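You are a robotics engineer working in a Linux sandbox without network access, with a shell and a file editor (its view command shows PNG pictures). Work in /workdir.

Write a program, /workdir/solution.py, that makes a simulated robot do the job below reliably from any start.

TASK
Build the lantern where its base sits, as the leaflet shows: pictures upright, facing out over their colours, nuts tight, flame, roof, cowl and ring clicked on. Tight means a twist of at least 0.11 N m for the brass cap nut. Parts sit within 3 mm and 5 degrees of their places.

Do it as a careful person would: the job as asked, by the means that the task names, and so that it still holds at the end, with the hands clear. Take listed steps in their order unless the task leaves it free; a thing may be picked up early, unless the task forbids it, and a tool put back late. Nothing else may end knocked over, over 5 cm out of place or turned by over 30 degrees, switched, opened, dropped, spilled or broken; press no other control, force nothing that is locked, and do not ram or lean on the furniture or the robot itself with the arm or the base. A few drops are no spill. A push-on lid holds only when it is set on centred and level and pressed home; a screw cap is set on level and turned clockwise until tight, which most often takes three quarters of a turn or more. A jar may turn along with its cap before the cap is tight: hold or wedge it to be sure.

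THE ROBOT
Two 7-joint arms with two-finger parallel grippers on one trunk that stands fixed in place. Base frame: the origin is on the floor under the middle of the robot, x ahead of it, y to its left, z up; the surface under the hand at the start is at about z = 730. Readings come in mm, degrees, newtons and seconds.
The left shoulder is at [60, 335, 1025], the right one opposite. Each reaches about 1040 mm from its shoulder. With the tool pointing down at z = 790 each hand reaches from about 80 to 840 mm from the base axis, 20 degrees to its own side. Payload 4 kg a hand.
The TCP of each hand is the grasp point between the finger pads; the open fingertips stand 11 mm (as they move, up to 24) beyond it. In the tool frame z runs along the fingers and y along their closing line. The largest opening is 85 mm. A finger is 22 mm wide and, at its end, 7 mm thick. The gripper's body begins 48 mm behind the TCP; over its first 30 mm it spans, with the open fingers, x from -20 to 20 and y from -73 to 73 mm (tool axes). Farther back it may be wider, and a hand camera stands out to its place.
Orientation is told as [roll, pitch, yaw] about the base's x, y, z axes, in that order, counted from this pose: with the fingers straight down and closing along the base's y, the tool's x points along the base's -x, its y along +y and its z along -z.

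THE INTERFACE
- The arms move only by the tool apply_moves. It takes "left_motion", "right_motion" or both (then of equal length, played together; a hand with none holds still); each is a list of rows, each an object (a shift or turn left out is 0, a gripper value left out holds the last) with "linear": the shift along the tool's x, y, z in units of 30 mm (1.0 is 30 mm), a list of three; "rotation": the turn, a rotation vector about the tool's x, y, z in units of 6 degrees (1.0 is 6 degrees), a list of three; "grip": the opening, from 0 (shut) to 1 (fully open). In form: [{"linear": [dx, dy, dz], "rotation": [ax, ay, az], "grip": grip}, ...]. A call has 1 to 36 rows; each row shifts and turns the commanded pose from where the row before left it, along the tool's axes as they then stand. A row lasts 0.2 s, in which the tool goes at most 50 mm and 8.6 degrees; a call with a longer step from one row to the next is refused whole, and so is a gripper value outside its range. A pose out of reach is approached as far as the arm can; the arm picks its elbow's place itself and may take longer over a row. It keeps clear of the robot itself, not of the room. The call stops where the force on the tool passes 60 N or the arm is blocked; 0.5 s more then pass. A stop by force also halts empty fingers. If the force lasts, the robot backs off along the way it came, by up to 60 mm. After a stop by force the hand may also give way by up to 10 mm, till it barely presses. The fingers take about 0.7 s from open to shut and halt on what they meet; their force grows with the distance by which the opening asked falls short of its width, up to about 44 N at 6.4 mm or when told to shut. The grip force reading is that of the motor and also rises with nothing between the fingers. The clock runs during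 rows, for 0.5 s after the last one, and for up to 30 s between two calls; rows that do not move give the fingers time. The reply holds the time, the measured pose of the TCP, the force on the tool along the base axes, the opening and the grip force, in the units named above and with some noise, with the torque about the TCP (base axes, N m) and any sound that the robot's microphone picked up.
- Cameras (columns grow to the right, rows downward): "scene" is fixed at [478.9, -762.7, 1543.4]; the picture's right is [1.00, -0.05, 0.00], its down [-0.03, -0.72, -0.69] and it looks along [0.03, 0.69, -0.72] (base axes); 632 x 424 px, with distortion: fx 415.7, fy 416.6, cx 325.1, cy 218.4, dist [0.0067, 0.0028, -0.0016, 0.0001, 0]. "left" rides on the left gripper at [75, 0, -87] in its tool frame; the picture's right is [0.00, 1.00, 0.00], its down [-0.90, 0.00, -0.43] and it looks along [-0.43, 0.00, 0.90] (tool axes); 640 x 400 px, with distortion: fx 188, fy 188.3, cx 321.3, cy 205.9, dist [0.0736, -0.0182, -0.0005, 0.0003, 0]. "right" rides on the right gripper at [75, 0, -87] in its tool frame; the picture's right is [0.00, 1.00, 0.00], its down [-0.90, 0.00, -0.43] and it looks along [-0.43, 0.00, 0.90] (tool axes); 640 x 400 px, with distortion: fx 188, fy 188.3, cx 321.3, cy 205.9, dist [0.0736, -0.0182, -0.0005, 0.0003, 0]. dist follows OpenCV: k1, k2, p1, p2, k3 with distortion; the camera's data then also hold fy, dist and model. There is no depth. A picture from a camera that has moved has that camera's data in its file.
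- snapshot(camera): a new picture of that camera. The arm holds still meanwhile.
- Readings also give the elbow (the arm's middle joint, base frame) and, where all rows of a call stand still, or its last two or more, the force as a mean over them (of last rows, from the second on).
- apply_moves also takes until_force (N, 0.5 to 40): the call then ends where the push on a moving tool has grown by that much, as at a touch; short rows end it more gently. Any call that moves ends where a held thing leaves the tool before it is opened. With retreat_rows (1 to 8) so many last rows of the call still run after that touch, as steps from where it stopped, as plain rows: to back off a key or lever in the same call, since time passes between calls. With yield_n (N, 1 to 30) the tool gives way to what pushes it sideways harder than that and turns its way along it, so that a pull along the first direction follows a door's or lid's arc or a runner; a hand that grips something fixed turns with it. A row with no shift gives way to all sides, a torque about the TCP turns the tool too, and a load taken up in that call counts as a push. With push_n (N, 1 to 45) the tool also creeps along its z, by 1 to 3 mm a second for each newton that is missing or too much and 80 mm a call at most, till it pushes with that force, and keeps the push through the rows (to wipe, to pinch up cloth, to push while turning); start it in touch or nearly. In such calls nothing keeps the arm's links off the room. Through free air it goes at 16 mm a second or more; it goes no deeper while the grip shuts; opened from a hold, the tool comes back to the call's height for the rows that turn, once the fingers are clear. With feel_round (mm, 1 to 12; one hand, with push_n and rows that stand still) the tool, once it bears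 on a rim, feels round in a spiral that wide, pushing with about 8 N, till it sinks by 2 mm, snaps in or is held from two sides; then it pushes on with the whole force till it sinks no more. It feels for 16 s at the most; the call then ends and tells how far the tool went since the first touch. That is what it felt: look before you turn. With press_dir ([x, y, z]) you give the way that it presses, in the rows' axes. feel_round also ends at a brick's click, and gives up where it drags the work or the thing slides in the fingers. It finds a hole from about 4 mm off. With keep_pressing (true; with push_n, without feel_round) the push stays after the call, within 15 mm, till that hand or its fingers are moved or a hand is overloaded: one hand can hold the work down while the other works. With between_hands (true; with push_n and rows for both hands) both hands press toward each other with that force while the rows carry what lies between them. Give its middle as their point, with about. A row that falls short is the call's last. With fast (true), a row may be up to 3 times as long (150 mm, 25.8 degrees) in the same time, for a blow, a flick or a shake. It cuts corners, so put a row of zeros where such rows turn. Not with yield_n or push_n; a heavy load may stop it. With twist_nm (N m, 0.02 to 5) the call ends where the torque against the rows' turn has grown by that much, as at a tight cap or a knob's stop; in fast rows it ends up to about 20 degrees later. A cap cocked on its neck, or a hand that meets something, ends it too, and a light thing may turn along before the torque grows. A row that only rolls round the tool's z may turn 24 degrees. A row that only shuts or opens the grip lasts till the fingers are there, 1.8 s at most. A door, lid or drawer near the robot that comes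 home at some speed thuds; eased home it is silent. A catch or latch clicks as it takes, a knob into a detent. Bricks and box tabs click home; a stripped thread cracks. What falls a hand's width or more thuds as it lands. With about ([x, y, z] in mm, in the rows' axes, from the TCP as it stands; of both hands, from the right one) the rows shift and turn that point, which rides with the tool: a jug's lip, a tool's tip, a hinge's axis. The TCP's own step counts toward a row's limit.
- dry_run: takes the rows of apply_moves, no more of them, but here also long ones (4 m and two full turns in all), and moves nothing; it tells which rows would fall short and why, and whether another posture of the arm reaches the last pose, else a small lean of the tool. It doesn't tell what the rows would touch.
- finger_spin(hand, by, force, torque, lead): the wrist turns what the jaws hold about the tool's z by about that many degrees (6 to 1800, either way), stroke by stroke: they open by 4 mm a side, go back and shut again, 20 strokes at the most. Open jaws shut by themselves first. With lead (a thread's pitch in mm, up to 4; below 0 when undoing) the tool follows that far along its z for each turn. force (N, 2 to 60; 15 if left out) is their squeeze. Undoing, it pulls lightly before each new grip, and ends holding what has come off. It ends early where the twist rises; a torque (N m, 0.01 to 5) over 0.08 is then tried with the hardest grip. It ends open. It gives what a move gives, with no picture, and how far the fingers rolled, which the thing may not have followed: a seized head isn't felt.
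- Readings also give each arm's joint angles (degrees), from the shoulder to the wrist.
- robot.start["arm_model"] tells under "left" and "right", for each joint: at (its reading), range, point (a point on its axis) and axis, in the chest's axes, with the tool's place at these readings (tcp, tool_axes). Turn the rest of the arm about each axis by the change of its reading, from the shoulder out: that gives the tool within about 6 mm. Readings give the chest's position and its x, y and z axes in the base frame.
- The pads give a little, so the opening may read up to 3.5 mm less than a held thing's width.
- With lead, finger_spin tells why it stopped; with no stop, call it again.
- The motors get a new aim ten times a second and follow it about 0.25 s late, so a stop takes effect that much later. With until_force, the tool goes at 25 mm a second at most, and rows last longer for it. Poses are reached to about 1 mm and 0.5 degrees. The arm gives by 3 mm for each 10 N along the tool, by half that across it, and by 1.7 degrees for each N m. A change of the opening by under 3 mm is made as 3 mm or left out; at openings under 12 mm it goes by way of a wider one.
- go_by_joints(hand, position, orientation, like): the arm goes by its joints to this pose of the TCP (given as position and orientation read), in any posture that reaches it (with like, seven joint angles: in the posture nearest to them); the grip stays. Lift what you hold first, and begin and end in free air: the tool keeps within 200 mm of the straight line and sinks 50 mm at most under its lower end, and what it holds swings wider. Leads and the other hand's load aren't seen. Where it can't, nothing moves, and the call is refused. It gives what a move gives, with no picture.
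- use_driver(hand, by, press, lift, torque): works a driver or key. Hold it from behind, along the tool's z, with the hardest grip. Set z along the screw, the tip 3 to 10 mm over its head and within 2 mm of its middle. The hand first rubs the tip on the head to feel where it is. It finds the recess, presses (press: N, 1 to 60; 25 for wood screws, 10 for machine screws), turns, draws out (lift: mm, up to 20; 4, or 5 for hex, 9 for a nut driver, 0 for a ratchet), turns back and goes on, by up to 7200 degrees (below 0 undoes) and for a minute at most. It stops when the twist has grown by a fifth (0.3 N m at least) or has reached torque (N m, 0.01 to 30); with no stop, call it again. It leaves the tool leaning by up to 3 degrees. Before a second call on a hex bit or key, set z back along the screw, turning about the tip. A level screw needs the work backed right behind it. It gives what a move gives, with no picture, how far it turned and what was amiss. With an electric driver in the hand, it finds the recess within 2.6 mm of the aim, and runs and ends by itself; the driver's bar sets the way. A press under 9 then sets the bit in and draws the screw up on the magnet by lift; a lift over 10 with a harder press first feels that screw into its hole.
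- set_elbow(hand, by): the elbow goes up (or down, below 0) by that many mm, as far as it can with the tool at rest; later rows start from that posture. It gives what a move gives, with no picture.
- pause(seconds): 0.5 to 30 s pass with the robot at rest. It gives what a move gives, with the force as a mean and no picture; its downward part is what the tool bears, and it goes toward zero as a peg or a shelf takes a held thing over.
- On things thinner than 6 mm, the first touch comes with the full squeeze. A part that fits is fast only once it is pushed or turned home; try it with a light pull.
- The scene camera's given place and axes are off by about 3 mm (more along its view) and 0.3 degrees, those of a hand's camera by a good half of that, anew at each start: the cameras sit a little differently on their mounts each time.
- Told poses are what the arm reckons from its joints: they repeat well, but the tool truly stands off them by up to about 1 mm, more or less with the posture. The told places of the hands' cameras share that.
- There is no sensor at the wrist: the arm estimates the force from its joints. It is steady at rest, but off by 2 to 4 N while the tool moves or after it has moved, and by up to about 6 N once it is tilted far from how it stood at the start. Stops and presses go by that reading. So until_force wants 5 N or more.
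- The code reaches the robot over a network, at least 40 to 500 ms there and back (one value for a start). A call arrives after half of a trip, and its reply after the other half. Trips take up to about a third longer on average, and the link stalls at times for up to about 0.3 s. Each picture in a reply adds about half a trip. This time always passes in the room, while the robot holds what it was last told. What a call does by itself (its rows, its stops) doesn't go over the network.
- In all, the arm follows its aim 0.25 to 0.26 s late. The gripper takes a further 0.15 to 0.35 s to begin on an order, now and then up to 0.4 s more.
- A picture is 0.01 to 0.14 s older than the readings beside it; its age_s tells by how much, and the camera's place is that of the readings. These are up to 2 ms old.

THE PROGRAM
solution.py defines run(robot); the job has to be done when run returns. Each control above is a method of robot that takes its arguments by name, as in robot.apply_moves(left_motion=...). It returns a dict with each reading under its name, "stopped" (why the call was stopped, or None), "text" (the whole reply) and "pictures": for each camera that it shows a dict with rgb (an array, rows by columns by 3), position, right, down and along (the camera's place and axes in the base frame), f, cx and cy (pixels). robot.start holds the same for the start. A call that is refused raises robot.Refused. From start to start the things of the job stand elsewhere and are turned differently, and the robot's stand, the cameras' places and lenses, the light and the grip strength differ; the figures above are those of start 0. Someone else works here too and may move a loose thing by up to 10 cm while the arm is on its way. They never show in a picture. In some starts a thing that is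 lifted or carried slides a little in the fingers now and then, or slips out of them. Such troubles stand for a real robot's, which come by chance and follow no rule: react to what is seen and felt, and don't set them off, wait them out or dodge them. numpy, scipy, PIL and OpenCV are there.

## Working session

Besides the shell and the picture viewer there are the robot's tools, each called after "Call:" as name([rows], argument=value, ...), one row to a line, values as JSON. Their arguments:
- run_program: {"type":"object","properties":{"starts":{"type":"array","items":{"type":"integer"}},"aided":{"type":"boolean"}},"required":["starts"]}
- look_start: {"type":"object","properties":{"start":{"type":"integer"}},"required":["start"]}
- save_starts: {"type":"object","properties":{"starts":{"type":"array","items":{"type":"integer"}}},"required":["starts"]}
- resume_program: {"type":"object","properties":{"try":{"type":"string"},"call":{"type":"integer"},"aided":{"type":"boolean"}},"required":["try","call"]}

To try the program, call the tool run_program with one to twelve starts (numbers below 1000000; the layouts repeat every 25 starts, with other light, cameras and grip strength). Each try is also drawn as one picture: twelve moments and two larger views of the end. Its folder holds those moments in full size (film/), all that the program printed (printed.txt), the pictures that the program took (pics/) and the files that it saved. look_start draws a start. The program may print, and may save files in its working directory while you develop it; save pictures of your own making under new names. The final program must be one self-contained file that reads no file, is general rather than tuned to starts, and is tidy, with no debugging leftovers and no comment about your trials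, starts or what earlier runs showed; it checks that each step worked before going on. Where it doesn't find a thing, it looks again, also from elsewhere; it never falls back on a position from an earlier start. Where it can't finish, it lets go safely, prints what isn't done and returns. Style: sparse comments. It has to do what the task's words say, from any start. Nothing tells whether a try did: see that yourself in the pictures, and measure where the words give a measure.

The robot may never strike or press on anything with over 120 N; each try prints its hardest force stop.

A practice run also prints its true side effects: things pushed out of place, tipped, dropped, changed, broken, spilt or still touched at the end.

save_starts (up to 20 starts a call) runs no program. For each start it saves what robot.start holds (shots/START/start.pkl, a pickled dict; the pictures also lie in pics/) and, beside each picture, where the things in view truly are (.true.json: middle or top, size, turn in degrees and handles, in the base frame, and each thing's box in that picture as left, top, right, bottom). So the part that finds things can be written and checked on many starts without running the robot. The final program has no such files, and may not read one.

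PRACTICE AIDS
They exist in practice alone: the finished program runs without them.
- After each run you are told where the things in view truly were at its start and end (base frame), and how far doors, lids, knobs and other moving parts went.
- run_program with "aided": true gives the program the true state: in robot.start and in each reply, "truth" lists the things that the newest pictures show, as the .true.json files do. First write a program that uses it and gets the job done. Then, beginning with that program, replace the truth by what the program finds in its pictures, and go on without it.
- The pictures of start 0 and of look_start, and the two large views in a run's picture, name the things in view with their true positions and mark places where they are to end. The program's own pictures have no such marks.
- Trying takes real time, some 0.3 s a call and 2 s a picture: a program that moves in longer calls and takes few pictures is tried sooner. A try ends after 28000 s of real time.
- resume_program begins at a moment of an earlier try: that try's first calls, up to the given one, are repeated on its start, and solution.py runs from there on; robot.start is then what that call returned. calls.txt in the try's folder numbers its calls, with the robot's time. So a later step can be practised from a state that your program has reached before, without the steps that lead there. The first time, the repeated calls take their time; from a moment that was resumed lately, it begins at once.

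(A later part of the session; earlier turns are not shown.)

```bash
cd /workdir && cat src/d_view.py src/e_find.py
```

```text
# ---------------------------------------------------------------- pictures

class View:
    """A picture and the place of its camera; a hand's calibration applies to all its pictures."""

    def __init__(self, picture, arm=None):
        self.rgb, self.arm = picture['rgb'].astype(np.float32), arm
        self.focal = np.array([picture['f'], picture.get('fy', picture['f'])])
        self.middle = np.array([picture['cx'], picture['cy']])
        self.distortion = picture.get('dist', np.zeros(5))
        self.told = shift(picture['position'])
        self.told[:3, :3] = np.transpose([picture['right'], picture['down'], picture['along']])
        self.offset = np.zeros(3)
        self.free = np.ones(self.rgb.shape[:2], np.float32)
        if arm:
            self.on_tool = inverse(arm.pose) @ shift(arm.bias) @ self.told
            self.free -= self.silhouette([Thing(finger_shape(round(arm.gap)), arm.pose)], 3)

    @property
    def pose(self):
        return shift(self.arm.bias + self.offset) @ self.told @ self.arm.mount if self.arm else self.told

    @property
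    def eye(self):
        return self.pose[:3, 3]

    def tint(self):
        """Logarithms of red over green, of green over blue and of green."""
        red, green, blue = cv2.split(np.log(cv2.GaussianBlur(self.rgb, (0, 0), 0.7) + 4))
        return np.dstack([red - green, green - blue, green])

    def project(self, points, pose=None):
        points = local(self.pose if pose is None else pose, points)
        x, y = np.moveaxis(points[..., :2] / np.maximum(points[..., 2:], 1.0), -1, 0)
        k1, k2, p1, p2, k3 = self.distortion
        r = np.minimum(x * x + y * y, 3.6)
        scale = 1 + r * (k1 + r * (k2 + r * k3)) + 2 * (p1 * np.clip(y, -2, 2) + p2 * np.clip(x, -2, 2))
        return np.stack([x * scale + p2 * r, y * scale + p1 * r], -1) * self.focal + self.middle

    def scale(self, point):
        """Pixels to a millimetre at a point."""
        return self.focal[0] / max(local(self.pose, point)[2], 30)

    def shows(self, points):
        return sample(self.free, self.project(points)) > 0.99

    def silhouette(self, things, grow):
        hulls = [self.project(carry(thing.pose, hull)) for thing in things for hull in thing.shape.hulls]
        return cv2.dilate(fill(hulls, self.rgb.shape[:2]), np.ones((2 * grow + 1,) * 2, np.uint8))


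def sample(image, pixels, method=cv2.INTER_LINEAR):
    grid = np.clip(pixels, -9, 9999).astype(np.float32).reshape(len(pixels), -1, 2)
    return cv2.remap(image, grid, None, method).reshape(pixels.shape[:-1] + image.shape[2:])


def fill(hulls, size):
    mask = np.zeros(size, np.float32)
    for hull in hulls:
        corners = np.round(np.clip(hull, -9999, 9999) * 8).astype(np.int32)
        cv2.fillConvexPoly(mask, cv2.convexHull(corners), 1.0, shift=3)
    return mask


def plane(low, high, step, height):
    """Grid of points on a level plane, with x along its rows."""
    x, y = np.meshgrid(*(np.arange(a, b + step / 2, step) for a, b in zip(low, high)))
    return np.stack([x, y, np.full(x.shape, float(height))], -1)


# ---------------------------------------------------------------- fitting edges

def steps(profiles):
    return norm(ndimage.gaussian_filter1d(profiles, 1.5, axis=1, order=1), axis=2) * 2


def ridges(profiles):
    return -ndimage.gaussian_filter1d(profiles.min(2), 2, axis=1, order=2) * 4


def search(view, pixels, tangents, reach, response):
    """Offset across each edge point to the likeliest edge within reach, and that edge's strength."""
    normals = tangents[:, ::-1] * (-1, 1)
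    offsets = np.arange(-np.ceil(reach) - 3, np.ceil(reach) + 3.1, 0.5)
    across = pixels[:, None] + offsets[:, None] * normals[:, None]
    strength = response(sum(sample(view.rgb, across + k * tangents[:, None], cv2.INTER_CUBIC) for k in (-1, 0, 1)) / 3)
    left, here, right = strength[:, :-2], strength[:, 1:-1], strength[:, 2:]
    found = offsets[1:-1] + 0.25 * (left - right) / np.minimum(left - 2 * here + right, -1e-6)
    peaks = np.where((here >= left) & (here > right) & (here > 2.5) & (np.abs(found) <= reach), here, 0)
    best = np.arange(len(pixels)), np.argmax(np.sqrt(peaks) / (1 + (found / reach) ** 2), axis=1)
    return normals, np.where(peaks[best] > 0, found[best], 0), peaks[best]


def solve_edges(tracks, spread, reaches, trust):
    """Parameters that lay the tracked edges on those pictured, and how well the pictures bear them out.

    A track holds a view, points, tangents, a response, the pixels to a millimetre
    and a function from the parameters and points to pixels.
    """
    values, prior = np.zeros(len(spread)), np.diag(np.square(1 / np.asarray(spread, float)))
    support = [0.0]
    for reach in reaches:
        hessian, gradient, support = prior.copy(), -prior @ values, []
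        for view, points, tangents, response, scale, project in tracks:
            pixels, span = project(values, points), max(1.5, reach * scale)
            along = unit(project(values, points + 0.1 * tangents) - pixels)
            normals, misses, strengths = search(view, pixels, along, span, response)
            slopes = np.transpose([np.sum((project(values + step, points) - pixels) * normals, 1) / 0.01
                                   for step in 0.01 * np.eye(len(values))])
            clear = strengths / (strengths + 4)
            weights = clear / (1 + (3.5 * misses / span) ** 2) * trust / max(len(points), 40)
            hessian += slopes.T @ (slopes * weights[:, None])
            gradient += slopes.T @ (misses * weights)
            support += list(clear / (1 + (misses / max(0.6, 0.4 * scale)) ** 2))
        values += np.linalg.solve(hessian, gradient)
    return values, np.sum(support) / (len(support) + 10)


def unscreened(view, points, screens):
    shown = view.shows(points)
    for screen in screens:
        shown[shown] = ~screen.hides(view.eye, points[shown], 0.3)
    return shown


def visible_edges(view, shape, pose, others=()):
    eye = local(pose, view.eye)
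    points, tangents = shape.contour(eye)
    shown = unscreened(view, carry(pose, points), others) & (shape.distance(points) > -0.2)
    shown[shown] = ~shape.hides(eye, points[shown], -0.15)
    return points[shown], tangents[shown]


def fit(shape, pose, views, spread, reach=3.0, frame=None, others=()):
    """Refines a pose by the shape's edges; `spread` is its doubt along and about the axes of `frame`."""
    frame = shift(carry(pose, shape.centre)) if frame is None else frame
    start = inverse(frame) @ pose

    def moved(values):
        return frame @ nudge(values) @ start

    tracks = []
    for view in views:
        points, tangents = visible_edges(view, shape, pose, others)
        if len(points) > 5:
            tracks.append((view, points, tangents, steps, view.scale(carry(pose, points.mean(0))),
                           lambda values, points, view=view: view.project(carry(moved(values), points))))
    values, support = solve_edges(tracks, spread, np.geomspace(reach, 0.8, 7), 100)
    return moved(values), support


def fit_held(shape, pose, views, pads, others):
    """Pose of a held part: where it was taken, unless the views show that it has slid between the pads."""
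    best, support = fit(shape, pose, views, (1, 0.3, 0.3, 0.2, 0.4, 0.3), 4, pads, others)
    bar = support + 0.1
    for _ in range(3):
        tilts = [(0, y, 0) for y in (0, -4, 4, -8, 8)] + [(x, y, 0) for x in (-3, 3) for y in (-4, 0, 4) if support < 0.4]
        guesses = [shift(-drop * Z) @ pads @ turn(tilt) @ inverse(pads) @ best for drop in (0, 4, 9, 14) for tilt in tilts]
        pose, support = max((fit(shape, guess, views, (2, 0.3, 3, 0.4, 3, 0.4), 4, pads, others) for guess in guesses),
                            key=lambda result: result[1])
        if support < bar:
            break
        best, bar = pose, support + 0.02
    return best


def calibrate(views, site):
    """Mount error of a hand's camera and the base's pose as that hand finds it."""
    on_tool = np.mean([view.on_tool for view in views], 0)

    def placed(values):
        return shift(values[6:9]) @ site @ turn(values[9] * Z)

    tracks = []
    for view in views:
        tracks.append((view, *PAD_EDGES, steps, 1.2,
                       lambda values, points, view=view: view.project(points, on_tool @ nudge(values[:6]))))
        for (points, tangents), response in (BASE_BORDERS, ridges), (BASE_EDGES, steps):
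            shown = view.shows(carry(site, points))
            if shown.any():
                tracks.append((view, points[shown], tangents[shown], response, view.scale(site[:3, 3]),
                               lambda values, points, view=view:
                               view.project(carry(placed(values), points), view.told @ nudge(values[:6]))))
    spread, reaches = [2, 2, 3, 0.2, 0.2, 0.2, 9, 9, 9, 5], [7, 6, 6, 5, 5, 4, 3, 2, 1, 1, 1]
    values, support = solve_edges(tracks, spread, reaches, 100)
    return nudge(values[:6]), placed(values), support


# ---------------------------------------------------------------- finding things

PAPER_TINT = (0, 0.07, 0)


def ramp(values, low, high):
    return np.clip((values - low) / (high - low), 0, 1)


def likeness(colour, tint):
    """How much each pixel looks like a colour, from its tint against the board's grey."""
    red, yellow, light = np.moveaxis(tint, -1, 0)
    return {'brass': lambda: ramp(yellow, 0.3, 0.6) * ramp(yellow - 1.3 * red, 0, 0.15),
            'copper': lambda: ramp(red, 0.3, 0.45) * ramp(yellow, 0.1, 0.3) * ramp(1.5 * red - yellow, 0, 0.15),
            'cream': lambda: (2 * ramp(yellow + 0.3 * red + 0.15 * np.clip(light, -0.5, 0.2), 0, 0.2)
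                              * ramp(-yellow, -0.55, -0.35)),
            'wood': lambda: ramp(yellow, 0.15, 0.3) * ramp(red, 0.1, 0.2),
            'teal': lambda: ramp(-red, 0.15, 0.4) * ramp(-np.abs(yellow), -0.35, -0.2),
            'blue': lambda: ramp(-yellow, 0.1, 0.35) * ramp(-red, -0.3, -0.1),
            'magenta': lambda: ramp(red, 0.2, 0.5) * ramp(-yellow, 0, 0.25),
            'green': lambda: ramp(-red, 0.05, 0.25) * ramp(yellow, 0.15, 0.35),
            'orange': lambda: ramp(red, 0.15, 0.35) * ramp(yellow, 0.45, 0.7)}[colour]().astype(np.float32)


def correlate(image, template):
    return cv2.matchTemplate(image, template, cv2.TM_CCORR)


def peak(scores):
    return np.unravel_index(np.argmax(scores), scores.shape)


def find_base(views, height):
    """Rough pose of the base from the four coloured marks round its teal top, or None."""
    step, best = 3.0, (0.4, None)
    grid = plane((300, -650), (1000, 650), step, height)
    around = plane((-84, -84), (84, 84), step, 0)
    for view in views:
        tint, seen = sample(view.tint, view.project(grid)), view.shows(grid)
        if seen.sum() < 2000:
            continue
        tint -= np.median(tint[seen], 0)
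        layers = [likeness(colour, tint) * seen for colour in MARKS + ('teal',)]
        for yaw in range(0, 360, 3):
            areas = [(np.abs(local(turn(yaw * Z) @ quarter, around) - 66 * X) < (5, 30, 1)).all(2) for quarter in QUARTERS]
            areas.append(norm(around, axis=2) < 56)
            scores = sum(correlate(layer, np.float32(area / area.sum())) for layer, area in zip(layers, areas)) / 5
            scores *= 1 if view.arm else 0.7
            if scores.max() > best[0]:
                best = scores.max(), shift(grid[peak(scores)] + (84, 84, 0)) @ turn(yaw * Z)
    return best[1]


class Patch:
    """A view laid flat on a level grid, without the pixels that known things explain."""

    def __init__(self, view, grid, known):
        self.view, self.grid, self.step = view, grid, grid[0, 1, 0] - grid[0, 0, 0]
        pixels = view.project(grid)
        self.tint = sample(view.tint, pixels) - np.float32(view.arm.grey)
        self.valid = np.float32(sample(view.free * (1 - view.silhouette(known, 1)), pixels) > 0.99)
        along_y, along_x = np.gradient(cv2.GaussianBlur(self.tint, (0, 0), 0.8) * np.float32((2, 2.5, 1)), axis=(0, 1))
        xx, xy, yy = (np.sum(a * b, 2) for a, b in [(along_x, along_x), (along_x, along_y), (along_y, along_y)])
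        power = xx + yy
        self.grain = np.dstack([xx - yy, 2 * xy]) * (self.valid / (cv2.dilate(power, None) + 0.0006))[..., None]

    def flatten(self, points):
        eye, origin = self.view.eye, self.grid[0, 0]
        flat = eye + (points - eye) * (origin[2] - eye[2]) / np.minimum(points[:, 2:] - eye[2], -1)
        return (flat - origin)[:, :2] / self.step

    def contrast(self, colour, inside, band):
        """For each shift: the colour inside an outline less that round it, and the share of it in sight."""
        layer = likeness(colour, self.tint) * self.valid
        shares = [correlate(self.valid, area / (area.sum() + 1)) for area in (inside, band)]
        means = [correlate(layer, area / (area.sum() + 1)) / (share + 0.02) for area, share in zip((inside, band), shares)]
        share = np.maximum(shares[0] * shares[1], 0)
        return np.tanh(means[0] - means[1]) * share, share

    def match(self, kind, pose, play):
        """How well the part at this pose explains the patch, for each shift by up to `play` cells."""
        size = np.subtract(self.valid.shape, 2 * play)
        whole, inside = (fill([self.flatten(carry(pose, hull)) - play for hull in shape.hulls], size)
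                         for shape in (kind, kind.coloured))
        contrast, share = self.contrast(kind.colour, inside, cv2.dilate(whole, None, iterations=3) - whole)
        points, tangents = visible_edges(self.view, kind, pose)
        cells = self.flatten(carry(pose, points))
        x, y = unit(self.flatten(carry(pose, points + tangents)) - cells).T
        columns, rows = np.clip(np.round(cells - play), 0, size[::-1] - 1).astype(int).T
        template = np.zeros((*size, 2), np.float32)
        template[rows, columns] = np.c_[y * y - x * x, -2 * x * y]
        edges = correlate(self.grain, template) / (norm(template, axis=2).sum() + 15)
        return contrast + 2 * edges * np.sqrt(share), share


def disc(radius, size):
    return np.float32(norm(plane((-size, -size), (size, size), 1, 0), axis=2) <= radius)


def pooled(results):
    scores, shares = np.sum(results, 0)
    return scores / (shares + 0.25)


class Scene:
    """What is known to stand where."""

    def __init__(self, site):
        self.site = site
        self.jig = [Thing(shape, site) for shape in JIG]
        self.parts = leaflet(site)
        self.depth = BOARD_HIGH[0] + 10

    def known(self, without=None, near=None, within=0):
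        things = self.jig + [part for part in self.parts if part is not without and part.pose is not None]
        return [t for t in things if near is None or norm(t.centre - near) < within + t.shape.radius]

    def floor(self, points, grow=0):
        flat = local(self.site, points)[..., :2]
        on_board = ((flat > BOARD_LOW - grow) & (flat < BOARD_HIGH + grow)).all(-1)
        on_base = (np.abs(flat) < 74).all(-1)
        return self.site[2, 3] + np.select([on_base, on_board], [0, BOARD], TABLE)

    def laid(self, kind, attitude, spot, floor=None):
        """Pose of a part with its middle over the spot, lowered till it touches."""
        pose = shift(spot) @ attitude @ shift(-kind.centre)
        points = carry(pose, kind.points)
        return shift(np.max((self.floor(points) if floor is None else floor) - points[:, 2]) * Z) @ pose

    def sightings(self, kind, views, count):
        """Spots where the views agree on a blob of the part's colour and size."""
        step, found = 3.0, []
        low, high = self.site[:2, 3] + (-290, -620), self.site[:2, 3] + (260, 500)
        radius = kind.foot / step
        size = int(radius) + 7
        inside, band = disc(0.8 * radius, size), disc(size, size) - disc(1.2 * radius + 1, size)
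        for height in TABLE, BOARD:
            grid = plane(low, high, step, self.site[2, 3] + height + min(kind.foot, 12))
            scores = pooled([Patch(view, grid, self.known()).contrast(kind.colour, inside, band) for view in views])
            tops = (scores == cv2.dilate(scores, np.ones((7, 7)))) & (scores > 0.12)
            found += zip(scores[tops], grid[size:-size, size:-size][tops])
        spots = []
        for _, spot in sorted(found, key=lambda sighting: -sighting[0]):
            if all(norm((spot - other)[:2]) > 15 for other in spots):
                spots.append(spot)
        return spots[:count]

    def recognise(self, part, views, spot, thorough=False):
        """Best score and pose for the part lying about at the spot; if thorough, it may lean on something."""
        kind, step = part.shape, 0.8 if part.shape is NUT else 1.3
        floors, play = set(self.floor(circle(kind.radius + 3, spot)[0])), int(max(16, kind.radius - kind.foot) / step)
        stances = list(itertools.product(kind.tilts, floors)) + [(tilt, None) for tilt in range(22, 170, 22) if thorough]
        if part.pose is not None and part.pose[2, 2] > 0.99 and min(abs(part.pose[2, 3] - f) for f in floors) > 2:
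            stances.append((0, part.pose[2, 3]))
        half = step * (play + int(1.7 * kind.radius / step) + 6)
        known = self.known(part, spot, 250)
        patches = [Patch(view, plane(spot[:2] - half, spot[:2] + half, step, spot[2]), known) for view in views]
        guesses = []
        for tilt, floor in stances:
            tried = []
            for yaw in range(0, 360 if tilt % 180 else 360 // kind.folds, 24 if not floor else 15 if kind.radius < 30 else 8):
                pose = self.laid(kind, turn(yaw * Z) @ turn(tilt * X), spot, floor)
                scores = pooled([patch.match(kind, pose, play) for patch in patches])
                row, column = np.subtract(peak(scores), play)
                tried.append((scores.max(), bool(floor), shift(step * column, step * row, 0) @ pose))
            guesses += [b for a, b, c in zip(tried[-1:] + tried, tried, tried[1:] + tried) if b[0] >= max(a[0], c[0])]
        results = []
        for _, resting, pose in sorted(guesses, key=lambda guess: -guess[0] - 0.15 * guess[1])[:10 if thorough else 4]:
            for steady in {resting, len(floors) == 1 and not thorough}:
                spread = (3, 3, 0.4, 0.7, 0.7, 10) if steady else (3, 3, 3, 10, 10, 10)
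                refined = pose
                for reach in (3, 1.5) if steady else (4, 3, 1.5):
                    refined, support = fit(kind, refined, views, spread, reach, others=known)
                score = pooled([patch.match(kind, refined, 1) for patch in patches]).max()
                overturned = refined[2, 2] < -0.7 and kind in (CUP, BODY)
                results.append((score / 4 + support / 2 + 0.03 * steady - 0.15 * overturned, refined))
        return max(results, key=lambda result: result[0])

    def clearest(self, views, spot, count):
        probes, known = circle(14, spot, 9)[0], self.known(None, spot, 250)

        def worth(view):
            unhidden = view.shows(probes) & (sample(view.silhouette(known, 0), view.project(probes)) < 0.5)
            return np.mean(unhidden) ** 2 / norm(view.eye - spot)
        return sorted(views, key=worth)[-count:]

    def discover(self, parts, views):
        """Gives the parts, all of one kind and unplaced, the likeliest poses that the views offer."""
        kind, results = parts[0].shape, []

        def free(spot, poses):
            return all(norm((carry(pose, kind.centre) - spot)[:2]) > kind.radius + 3 for pose in poses)

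        for spot in self.sightings(kind, views, len(parts) + 7):
            certain = [pose for score, pose in results if score > 0.6]
            if len(certain) < len(parts) and free(spot, certain):
                results.append(self.recognise(parts[0], self.clearest(views, spot, 3), spot))
        chosen = []
        for score, pose in sorted(results, key=lambda result: -result[0]):
            if score > 0.42 and free(carry(pose, kind.centre), chosen):
                chosen.append(pose)
        for part, pose in zip(parts, chosen):
            part.pose = pose
            self.depth = max(self.depth, local(self.site, part.centre)[0] + kind.radius + 20)

    def sort_panels(self, views):
        """Tells by their colours which panel stands in which rack and which way it faces, and whether that is plain."""
        panels = [part for part in self.parts if part.mark]
        screens = [Thing(PANEL, rack) for rack in RACKS]
        face = carry(turn(90 * X), plane((-42, 24), (42, 112), 4, -1.8).reshape(-1, 3))
        evidence = {}
        for (index, rack), flip in itertools.product(enumerate(RACKS), QUARTERS[::2]):
            points, tints = carry(self.site @ rack @ flip, face), [np.zeros((200, 3))]
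            for view in views:
                eye, flat = local(self.site, view.eye), local(self.site, points)
                if unit(local(rack @ flip, eye) - PANEL.centre)[1] > 0.2:
                    shown = view.shows(points) & ~np.any([screen.hides(eye, flat, -0.1) for screen in screens], 0)
                    tints.append(sample(view.tint, view.project(points))[shown] - view.arm.grey - PAPER_TINT)
            for panel in panels:
                amount = likeness(panel.mark, np.vstack(tints)).mean()
                if amount >= evidence.get((panel, index), (0,))[0]:
                    evidence[panel, index] = amount, self.site @ rack @ flip
        order = max(itertools.permutations(range(4)), key=lambda order: sum(evidence[k][0] for k in zip(panels, order)))
        for panel, index in zip(panels, order):
            amount, panel.pose = evidence[panel, index]
            panel.certain = amount > 0.012
        return all(panel.certain for panel in panels)

    def anchor(self, view, mates, screens):
        """Takes the arm's small error out of a view, by the base, its rods and the mates."""
        screens = [thing for thing in screens if thing.shape is not BASE]
        edges = []
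        for (points, tangents), response in (BASE_BORDERS, ridges), (BASE_EDGES, steps):
            shown = unscreened(view, carry(self.site, points), screens)
            edges.append((self.site, points[shown], tangents[shown], response))
        for thing in mates + [thing for thing in self.jig if thing.shape in RODS]:
            others = [screen for screen in screens if screen is not thing]
            edges.append((thing.pose, *visible_edges(view, thing.shape, thing.pose, others), steps))
        tracks = [(view, carry(pose, points), tangents @ pose[:3, :3].T, response, view.scale(carry(pose, points.mean(0))),
                   lambda values, points: view.project(points - values))
                  for pose, points, tangents, response in edges if len(points) > 5]
        view.offset = solve_edges(tracks, [0.6] * 3, [2.5, 2, 1.5, 1, 1], 60)[0]
```

```bash
cd /workdir && cat src/f_arm.py src/g_plan.py
```

```text
# ---------------------------------------------------------------- an arm

UPPER_ARM, FOREARM, WRIST = 420.8, 314.4, 309.5


class Mishap(Exception):
    """A step went wrong in a way that another try may mend."""


class Slipped(Mishap):
    """The held part has left the fingers."""


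class Lost(Exception):
    """The job cannot be finished."""


def tool_pose(position, yaw, lean=0):
    """Fingers down with the camera looking along `yaw`; a positive lean brings the camera on top."""
    return shift(position) @ turn(yaw * Z) @ turn(lean * Y) @ DOWN


def raised(pose, height):
    return shift(height * Z) @ pose


def straight(a, b, step):
    """Poses from a, left out, to b."""
    count = max(1, int(np.ceil(np.divide(apart(a, b), (step, 8.4)).max())))
    move, spin = b[:3, 3] - a[:3, 3], rotation_vector(inverse(a) @ b)
    return [shift(move * k / count) @ a @ turn(spin * k / count) for k in range(1, count + 1)]


class Arm:
    def __init__(self, robot, side):
        self.robot, self.side, self.reply = robot, side, robot.start
        in_chest = self.reply['arm_model'][side]['point'][1]
        self.shoulder = np.dot(in_chest, self.reply['chest axes']) + self.reply['chest position']
        self.sign = np.sign(in_chest[1])
        self.bias, self.mount, self.grey = np.zeros(3), np.eye(4), np.zeros(3)
        self.aim = self.pose
        self.part = self.hold = self.width = None
        self.sounds = ''

    @property
    def pose(self):
        pose = shift(self.reply[self.side + '_position'] + self.bias)
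        pose[:3, :3] = Rotation.from_euler('xyz', self.reply[self.side + '_orientation'], degrees=True).as_matrix()
        return pose @ DOWN

    @property
    def gap(self):
        return float(np.clip(self.reply[self.side + '_finger_gap'], 0, FULL_GAP))

    @property
    def load(self):
        """Upward force on the tool."""
        return self.reply[self.side + '_contact_force'][2]

    @property
    def hand(self):
        return Thing(hand_shape(round(self.gap)), self.pose)

    @property
    def rest(self):
        return tool_pose(self.shoulder + (360, 110 * self.sign, -25), 180, 10)

    def wrist(self, pose):
        return pose[:3, 3] - WRIST * pose[:3, 2]

    def elbow(self, pose):
        way = self.wrist(pose) - self.shoulder
        stretch, along = norm(way), unit(way)
        share = min((UPPER_ARM ** 2 - FOREARM ** 2 + stretch ** 2) / (2 * stretch), UPPER_ARM)
        return self.shoulder + share * along + np.sqrt(UPPER_ARM ** 2 - share ** 2) * unit(Z - along * along[2])

    def bones(self, pose):
        joints = [self.shoulder, self.elbow(pose), self.wrist(pose), carry(pose, -160 * Z)]
        return join(outline(joints, 40))[0]

    def posture(self, pose):
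        """Stretch of the arm, bend of the wrist and roll of the hand, with the elbow up."""
        wrist = self.wrist(pose)
        forearm = unit(wrist - self.elbow(pose)) @ pose[:3, :3]
        return norm(wrist - self.shoulder), np.degrees(np.arccos(forearm[2])), bearing(forearm)

    def strain(self, pose):
        """Small in mid-range, 1 at the limit of the arm's joints."""
        return np.max(np.abs(np.subtract(self.posture(pose), (515, 66, 0))) / (216, 45, 156)) ** 8

    def eased(self, pose):
        """The pose, leaning towards the shoulder as far as it must to be in reach."""
        for _ in range(25):
            stretch, bend, _ = self.posture(pose)
            if stretch < 731 and bend < 112:
                break
            pose = pose @ turn(2 * unit(swing(Z, local(pose, 2 * pose[:3, 3] - self.shoulder))))
        return pose

    def sweep(self, a, b):
        """Poses from a, left out, to b, rolling the way that the wrist can."""
        ends = []
        for pose in a, b:
            lean = swing(-Z, pose[:3, 2])
            yaw = bearing(-(turn(-lean) @ pose)[:3, 0])
            expected = self.posture(pose)[2] + bearing(self.wrist(pose) - self.shoulder) + 180
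            ends.append(np.r_[pose[:3, 3], lean, expected + (yaw - expected + 180) % 360 - 180])
        change = ends[1] - ends[0]
        count = int(max(norm(change[:3]) / 34, (norm(change[3:6]) + abs(change[6])) / 8.3)) + 1
        return [self.eased(shift(v[:3]) @ turn(v[3:6]) @ turn(v[6] * Z) @ DOWN)
                for v in np.linspace(*ends, count + 1)[1:]]

    def call(self, control, **arguments):
        try:
            self.reply = getattr(self.robot, control)(**arguments)
        except self.robot.Refused as refusal:
            raise Mishap(f'the robot refused a move: {refusal}')
        stopped = self.reply['stopped'] or ''
        self.sounds += ''.join(row for row in self.reply['text'].splitlines() if row.startswith('heard'))
        if stopped or control != 'apply_moves':
            self.aim = self.pose
        if self.part:
            self.part.pose = self.pose @ self.hold
            if 'left the tool' in stopped or self.gap < 0.5 * self.width:
                part, self.part, self.aim = self.part, None, self.pose
                raise Slipped(f'the {part.name} slipped out')
        return stopped

    def send(self, rows, **options):
        return self.call('apply_moves', **{self.side + '_motion': rows}, **options)

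    def follow(self, poses, gap=None, step=36.0, **options):
        """Moves through the poses; tells whether one of the options stopped it early."""
        path = [self.aim]
        for pose in poses:
            path += straight(path[-1], pose, step)
        for first in range(0, len(path) - 1, 36):
            piece = path[first:first + 37]
            rows = [{'linear': list(local(a, b[:3, 3]) / 30), 'rotation': list(rotation_vector(inverse(a) @ b) / 6)}
                    for a, b in zip(piece, piece[1:])]
            if gap is not None:
                rows[0]['grip'] = min(gap / FULL_GAP, 1.0)
            stopped = self.send(rows, **options)
            if stopped and options:
                return True
            if stopped or np.greater(apart(self.pose, piece[-1]), (12, 8)).any():
                self.aim = self.pose
                raise Mishap(f'the {self.side} arm was held up')
            self.aim = piece[-1]
        return False

    def settle(self, pose, point=(0, 0, 20), within=0.3):
        """Corrects the hand till a point that rides with it is where this pose would have it."""
        for _ in range(4):
            if norm(carry(self.pose, point) - carry(pose, point)) < within and apart(self.pose, pose)[1] < 0.4:
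                break
            self.aim = self.pose
            self.follow([pose, pose])
        self.aim = pose

    def feel(self, pose, step, force=7):
        """Goes straight to the pose unless something bears against the hand; tells whether it got there."""
        while True:
            before = self.pose
            if not self.follow([pose], step=step, until_force=force):
                return True
            if apart(before, self.pose)[0] < 1.2:
                return False
            step = min(step, 1.5) if apart(self.pose, pose)[0] < 30 else step

    def feel_round(self):
        self.send([{}] * 2, push_n=8, press_dir=list(-self.pose[2, :3]), feel_round=3)
        self.aim = self.pose

    def set_gap(self, gap):
        self.send([{'grip': min(gap / FULL_GAP, 1.0)}])

    def unfold(self, pose):
        """Goes to the pose with the elbow up, the posture that all plans count on."""
        heading, roll = bearing(self.wrist(pose) - self.shoulder), self.posture(pose)[2]
        self.call('go_by_joints', hand=self.side, position=list(pose[:3, 3] - self.bias),
                  orientation=list(Rotation.from_matrix((pose @ DOWN)[:3, :3]).as_euler('xyz', degrees=True)),
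                  like=[-heading * self.sign, 30, 0, 80, 0, 70, -roll * self.sign])

    def look(self):
        return View(self.robot.snapshot(camera=self.side)['pictures'][self.side], self)


# ---------------------------------------------------------------- planning

ROOMY = 14.0
PITCHES = [sign * pitch for pitch in (0, 10, 20, 30, 37, 45, *range(60, 180, 15)) for sign in (-1, 1)][1:]
BOARD_RIM = join(outline([(x, y, BOARD) for x, y in [BOARD_LOW, (BOARD_LOW[0], BOARD_HIGH[1]), BOARD_HIGH,
                                                     (BOARD_HIGH[0], BOARD_LOW[1]), BOARD_LOW]], 5))[0]
LEAFLET_ZONE = carry(turn(-68 * Y), plane((0, -400), (320, 400), 16, 0).reshape(-1, 3)) + TABLE * Z


class Space:
    """Tells how much room a shape has among things."""

    def __init__(self, scene, things):
        self.scene, self.things = scene, things
        self.points = np.vstack([carry(thing.pose, thing.shape.points) for thing in things]
                                + [carry(scene.site, BOARD_RIM), carry(scene.site, LEAFLET_ZONE + scene.depth * X)])

    def room(self, shape, pose, over_floor=0):
        points = local(pose, self.points)
        near = points[(np.abs(points - shape.centre) < shape.corners.max(0) - shape.centre + 25).all(1)]
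        corners = carry(pose, shape.corners)
        return min(shape.distance(near).min() if len(near) else 25, 25,
                   np.min(corners[:, 2] - self.scene.floor(corners)) + over_floor)

    def passage(self, gap, poses):
        """Least room for a hand at these poses; its fingertips may come close to the floor."""
        least = np.inf
        for pose in poses:
            least = min(least, self.room(hand_shape(round(gap)), pose, 5))
            if least < 1:
                break
        return least

    def route(self, arm, goal, gap):
        """A path that rises, crosses and sinks to the goal with room to spare."""
        riders = [(hand_shape(round(g)), np.eye(4)) for g in {round(arm.gap), round(gap)}]
        riders += [(arm.part.shape, arm.hold)] if arm.part else []

        def least_room(start, poses, enough):
            least = np.inf
            for a, b in zip([start] + poses, poses):
                for pose in straight(a, b, 16):
                    least = min([least] + [self.room(shape, pose @ at) for shape, at in riders])
                    if least < enough:
                        return least
            return least

        start, best = arm.aim, (0.5, None)
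        heights = np.array([start[2, 3], goal[2, 3]])
        for pull, extra in itertools.product((0, 120), (None, 0, 25, 50, 80, 110, 150, 190, 240)):
            lifts = (0, 0) if extra is None else heights.max() + extra - heights
            first, last = (arm.eased(raised(pose, lift)) for pose, lift in zip((start, goal), lifts))
            across = arm.sweep(first, last)
            if pull:
                middle = shift(-pull * X) @ across[len(across) // 2]
                across = arm.sweep(first, middle) + arm.sweep(middle, last)
            room = least_room(first, across, best[0])
            if room > best[0] and min(least_room(start, [first], 0), least_room(goal, [last], 0)) > 0:
                best = room, [first] * bool(lifts[0]) + across + [goal]
                if room >= ROOMY:
                    break
        if best[1] is None:
            raise Mishap(f'the {arm.side} hand has no clear way')
        return best[1]

    def viewpoint(self, arm, targets, through, distance, slant, unlike=(), allowed=lambda pose: True):
        """A pose from which the hand's camera sees the targets, at about this slant and unlike other sight lines."""
        middle, options = np.mean(targets, 0), []
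        for yaw, lean, inward, far in itertools.product(range(0, 360, 30), (-20, 0, 20, 40, 60, 75), (2, 22), (1, 1.3, 1.7)):
            pose = tool_pose(0 * Z, yaw, lean)
            sight = carry(pose @ turn(-inward * Y), Z)
            eye = middle - far * distance * sight
            pose = shift(eye - carry(pose, CAMERA_AT)) @ pose
            if arm.strain(pose) < 1 and allowed(pose):
                cost = arm.strain(pose) + 3 * far + abs(angle(sight, -Z) - slant) / 20 + apart(arm.aim, pose)[1] / 120
                cost += sum(3 * (sight @ unit(other)) ** 4 for other in unlike)
                options.append((cost, pose, eye))
        best = np.inf, None
        for cost, pose, eye in sorted(options, key=lambda option: option[0]):
            if cost < best[0] and self.room(hand_shape(FULL_GAP), pose) > ROOMY + 4:
                cost += 8 * np.any([thing.hides(eye, targets, 0) for thing in self.things if thing not in through], 0).mean()
                best = min(best, (cost, pose), key=lambda option: option[0])
        return best[1]


@functools.lru_cache(None)
def grips(kind, pinch, stance, pitch):
    """Tool poses on the part that leave the fingers free to shut, the longest line of contact first."""
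    attitude = pinch.stances[stance] @ tool_pose(np.mean(pinch.span) * Z, 0, pitch)
    across, depth, _ = plane((-21, -15), (21, 27), 1, 0).reshape(-1, 3).T[..., None]
    tip = fingertip(pinch.width)
    x, _, z = np.outer(attitude[2, :3], spaced(*pinch.span, 1) - np.mean(pinch.span))
    margins = np.minimum(11 - np.abs(x - across), 16 - np.abs(depth - z - 16))
    worth = np.sum(0.8 * ramp(margins, 0, 4) + 0.2 * ramp(margins, 4, 11), 1)
    order = np.argsort(-worth)[:np.sum(worth > 3)]
    across, depth, worth = across[order], depth[order], worth[order]
    x, y, z = local(attitude, kind.points).T
    beside = np.abs(np.abs(y) - pinch.width / 2 - 12.2) < 10
    fouled = ((np.abs(x[beside] - across) < 13) & (z[beside] < depth + 2)).any(1)
    fouled |= ((np.abs(x - across) < 20) & (z < depth - tip - 44)).any(1)
    poses = np.tile(attitude, (len(worth), 1, 1))
    poses[:, :3, 3] = carry(attitude, np.c_[across, 0 * across, depth - tip])
    return poses[~fouled], worth[~fouled]


def cramp(room):
    return np.inf if room < 1 else (max(6 - room, 0) / 3) ** 2


def backed(pose, distance):
    return pose @ shift(-distance * Z)


def effort(arm, tool, lift):
    """Cost of working at a tool pose and leaving it, endless where the arm cannot."""
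    strain = max(arm.strain(pose) for pose in (tool, backed(tool, 25), raised(tool, lift)))
    crossing = max(-arm.sign * arm.wrist(tool)[1], 0)
    return strain + (angle(tool[:3, 2], -Z) / 60) ** 2 + 3 * tool[2, 1] ** 2 + crossing / 150 if strain < 1 else np.inf


class Transfer:
    """One way to take a part and bring it to a goal."""

    def __init__(self, arm, grip, width, cost):
        self.arm, self.grip, self.width, self.cost = arm, grip, width, cost
        self.opening = self.goal = None


def possible_grips(scene, arms, part, clear):
    pinch = part.shape.pinch if part.pose[2, 2] > 0.7 else part.shape.pinch_lying
    sides = np.outer((-1, 1), pinch.width / 2 + np.array([0, 13])).flat
    tips = np.array(list(itertools.product((-11, 11), sides, [fingertip(pinch.width)], [1]))).T
    for spin, stance, pitch in itertools.product(pinch.spins, range(len(pinch.stances)), PITCHES):
        rough = backed(part.pose @ spin @ pinch.stances[stance] @ tool_pose(np.mean(pinch.span) * Z, 0, pitch), 15)
        able = [arm for arm in arms if abs(rough[2, 1]) < 0.55 and rough[2, 2] < -0.4 and arm.strain(rough) < 2]
        if able:
            poses, worth = grips(part.shape, pinch, stance, pitch)
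            on_part = np.swapaxes(spin @ poses @ tips, 1, 2)[..., :3]
            corners = carry(part.pose, on_part)
            room = np.minimum(corners[..., 2] - scene.floor(corners, 2), clear(on_part, rough[:3, 2] @ part.pose[:3, :3]))
            for index, arm in itertools.product(np.flatnonzero(room.min(1) > pinch.clearance)[:1], able):
                grip = spin @ poses[index]
                lever = norm(pinch.stances[stance][:2, 3])
                yield Transfer(arm, grip, pinch.width, 12 / worth[index] + lever / 25 + effort(arm, part.pose @ grip, 25))


def plan_transfer(arms, part, goals, space, sunk=0, entry=0):
    """The easiest transfer of the part to one of the goals, lowered by `entry` to end `sunk` deep; or None."""
    def clear_at_goal(points, approach):
        if goals[0][2, 2] > 0.9:
            return points[..., 2] - sunk
        up = np.append(-norm(goals[0][:2, 2]) * unit(approach[:2]), goals[0][2, 2])
        return points @ up - np.min(part.shape.corners @ up)

    best, goals = None, np.array(goals)
    for transfer in sorted(possible_grips(space.scene, arms, part, clear_at_goal), key=lambda option: option.cost):
        arm, tool, bound = transfer.arm, part.pose @ transfer.grip, best.cost if best else 12
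        if transfer.cost >= bound:
            break
        ends = goals @ transfer.grip
        level = np.flatnonzero((ends[:, 2, 2] < -0.4) & (np.abs(ends[:, 2, 1]) < 0.14))
        options = sorted((effort(arm, ends[k], entry + 15) + abs(arm.posture(ends[k])[2] - arm.posture(tool)[2]) / 500, k)
                         for k in level)
        if not options or transfer.cost + options[0][0] >= bound:
            continue
        way = [tool] + [arm.eased(pose) for d in (15, 30, 50) for pose in (backed(tool, d), raised(tool, d))]
        cramped, transfer.opening = min((cramp(space.passage(transfer.width + spare, way)) + cost, transfer.width + spare)
                                        for spare, cost in [(18, 0), (9, 0.5)])
        transfer.cost, taking = bound, transfer.cost + cramped
        for cost, k in options:
            if taking + cost < transfer.cost:
                way = [backed(ends[k], d) for d in (0, 15, 35)] + [raised(ends[k], d) for d in np.arange(10, entry + 30, 15)]
                cost += taking + cramp(space.passage(transfer.width + 10, way)) / 4
                if cost < transfer.cost:
                    transfer.cost, transfer.goal, best = cost, goals[k], transfer
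    return best


def free_spots(space, near):
    """A few open places on the board, the handiest first."""
    grid = carry(space.scene.site, plane(BOARD_LOW + 50, (20, BOARD_HIGH[1] - 50), 10, BOARD).reshape(-1, 3))
    room = cKDTree(space.points[:, :2]).query(grid[:, :2])[0]
    spots = []
    for index in np.argsort(norm(grid - near, axis=1) / 15 - np.minimum(room, 75)):
        if len(spots) < 3 and room[index] > 40 and all(norm(grid[index] - spot) > 70 for spot in spots):
            spots.append(grid[index])
    return spots


def plan_detour(arms, part, space):
    """A transfer to an open place: upright if that can be had, or else lying crosswise, which is easy to stand up."""
    kind, spots = part.shape, free_spots(space, part.centre)
    upright = [turn(yaw * Z) for yaw in range(0, 360, 20)]
    crosswise = [turn(yaw * Z) @ turn(tilt * X) @ repeat for yaw in (-25, 0, 25, 155, 180, 205)
                 for tilt in kind.tilts[1:2] for repeat in kind.repeats]
    for attitudes in filter(None, (upright, crosswise)):
        goals = [space.scene.laid(kind, attitude, spot) for spot in spots for attitude in attitudes]
        transfer = plan_transfer(arms, part, goals, space)
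        if transfer:
            return transfer
    return None
```

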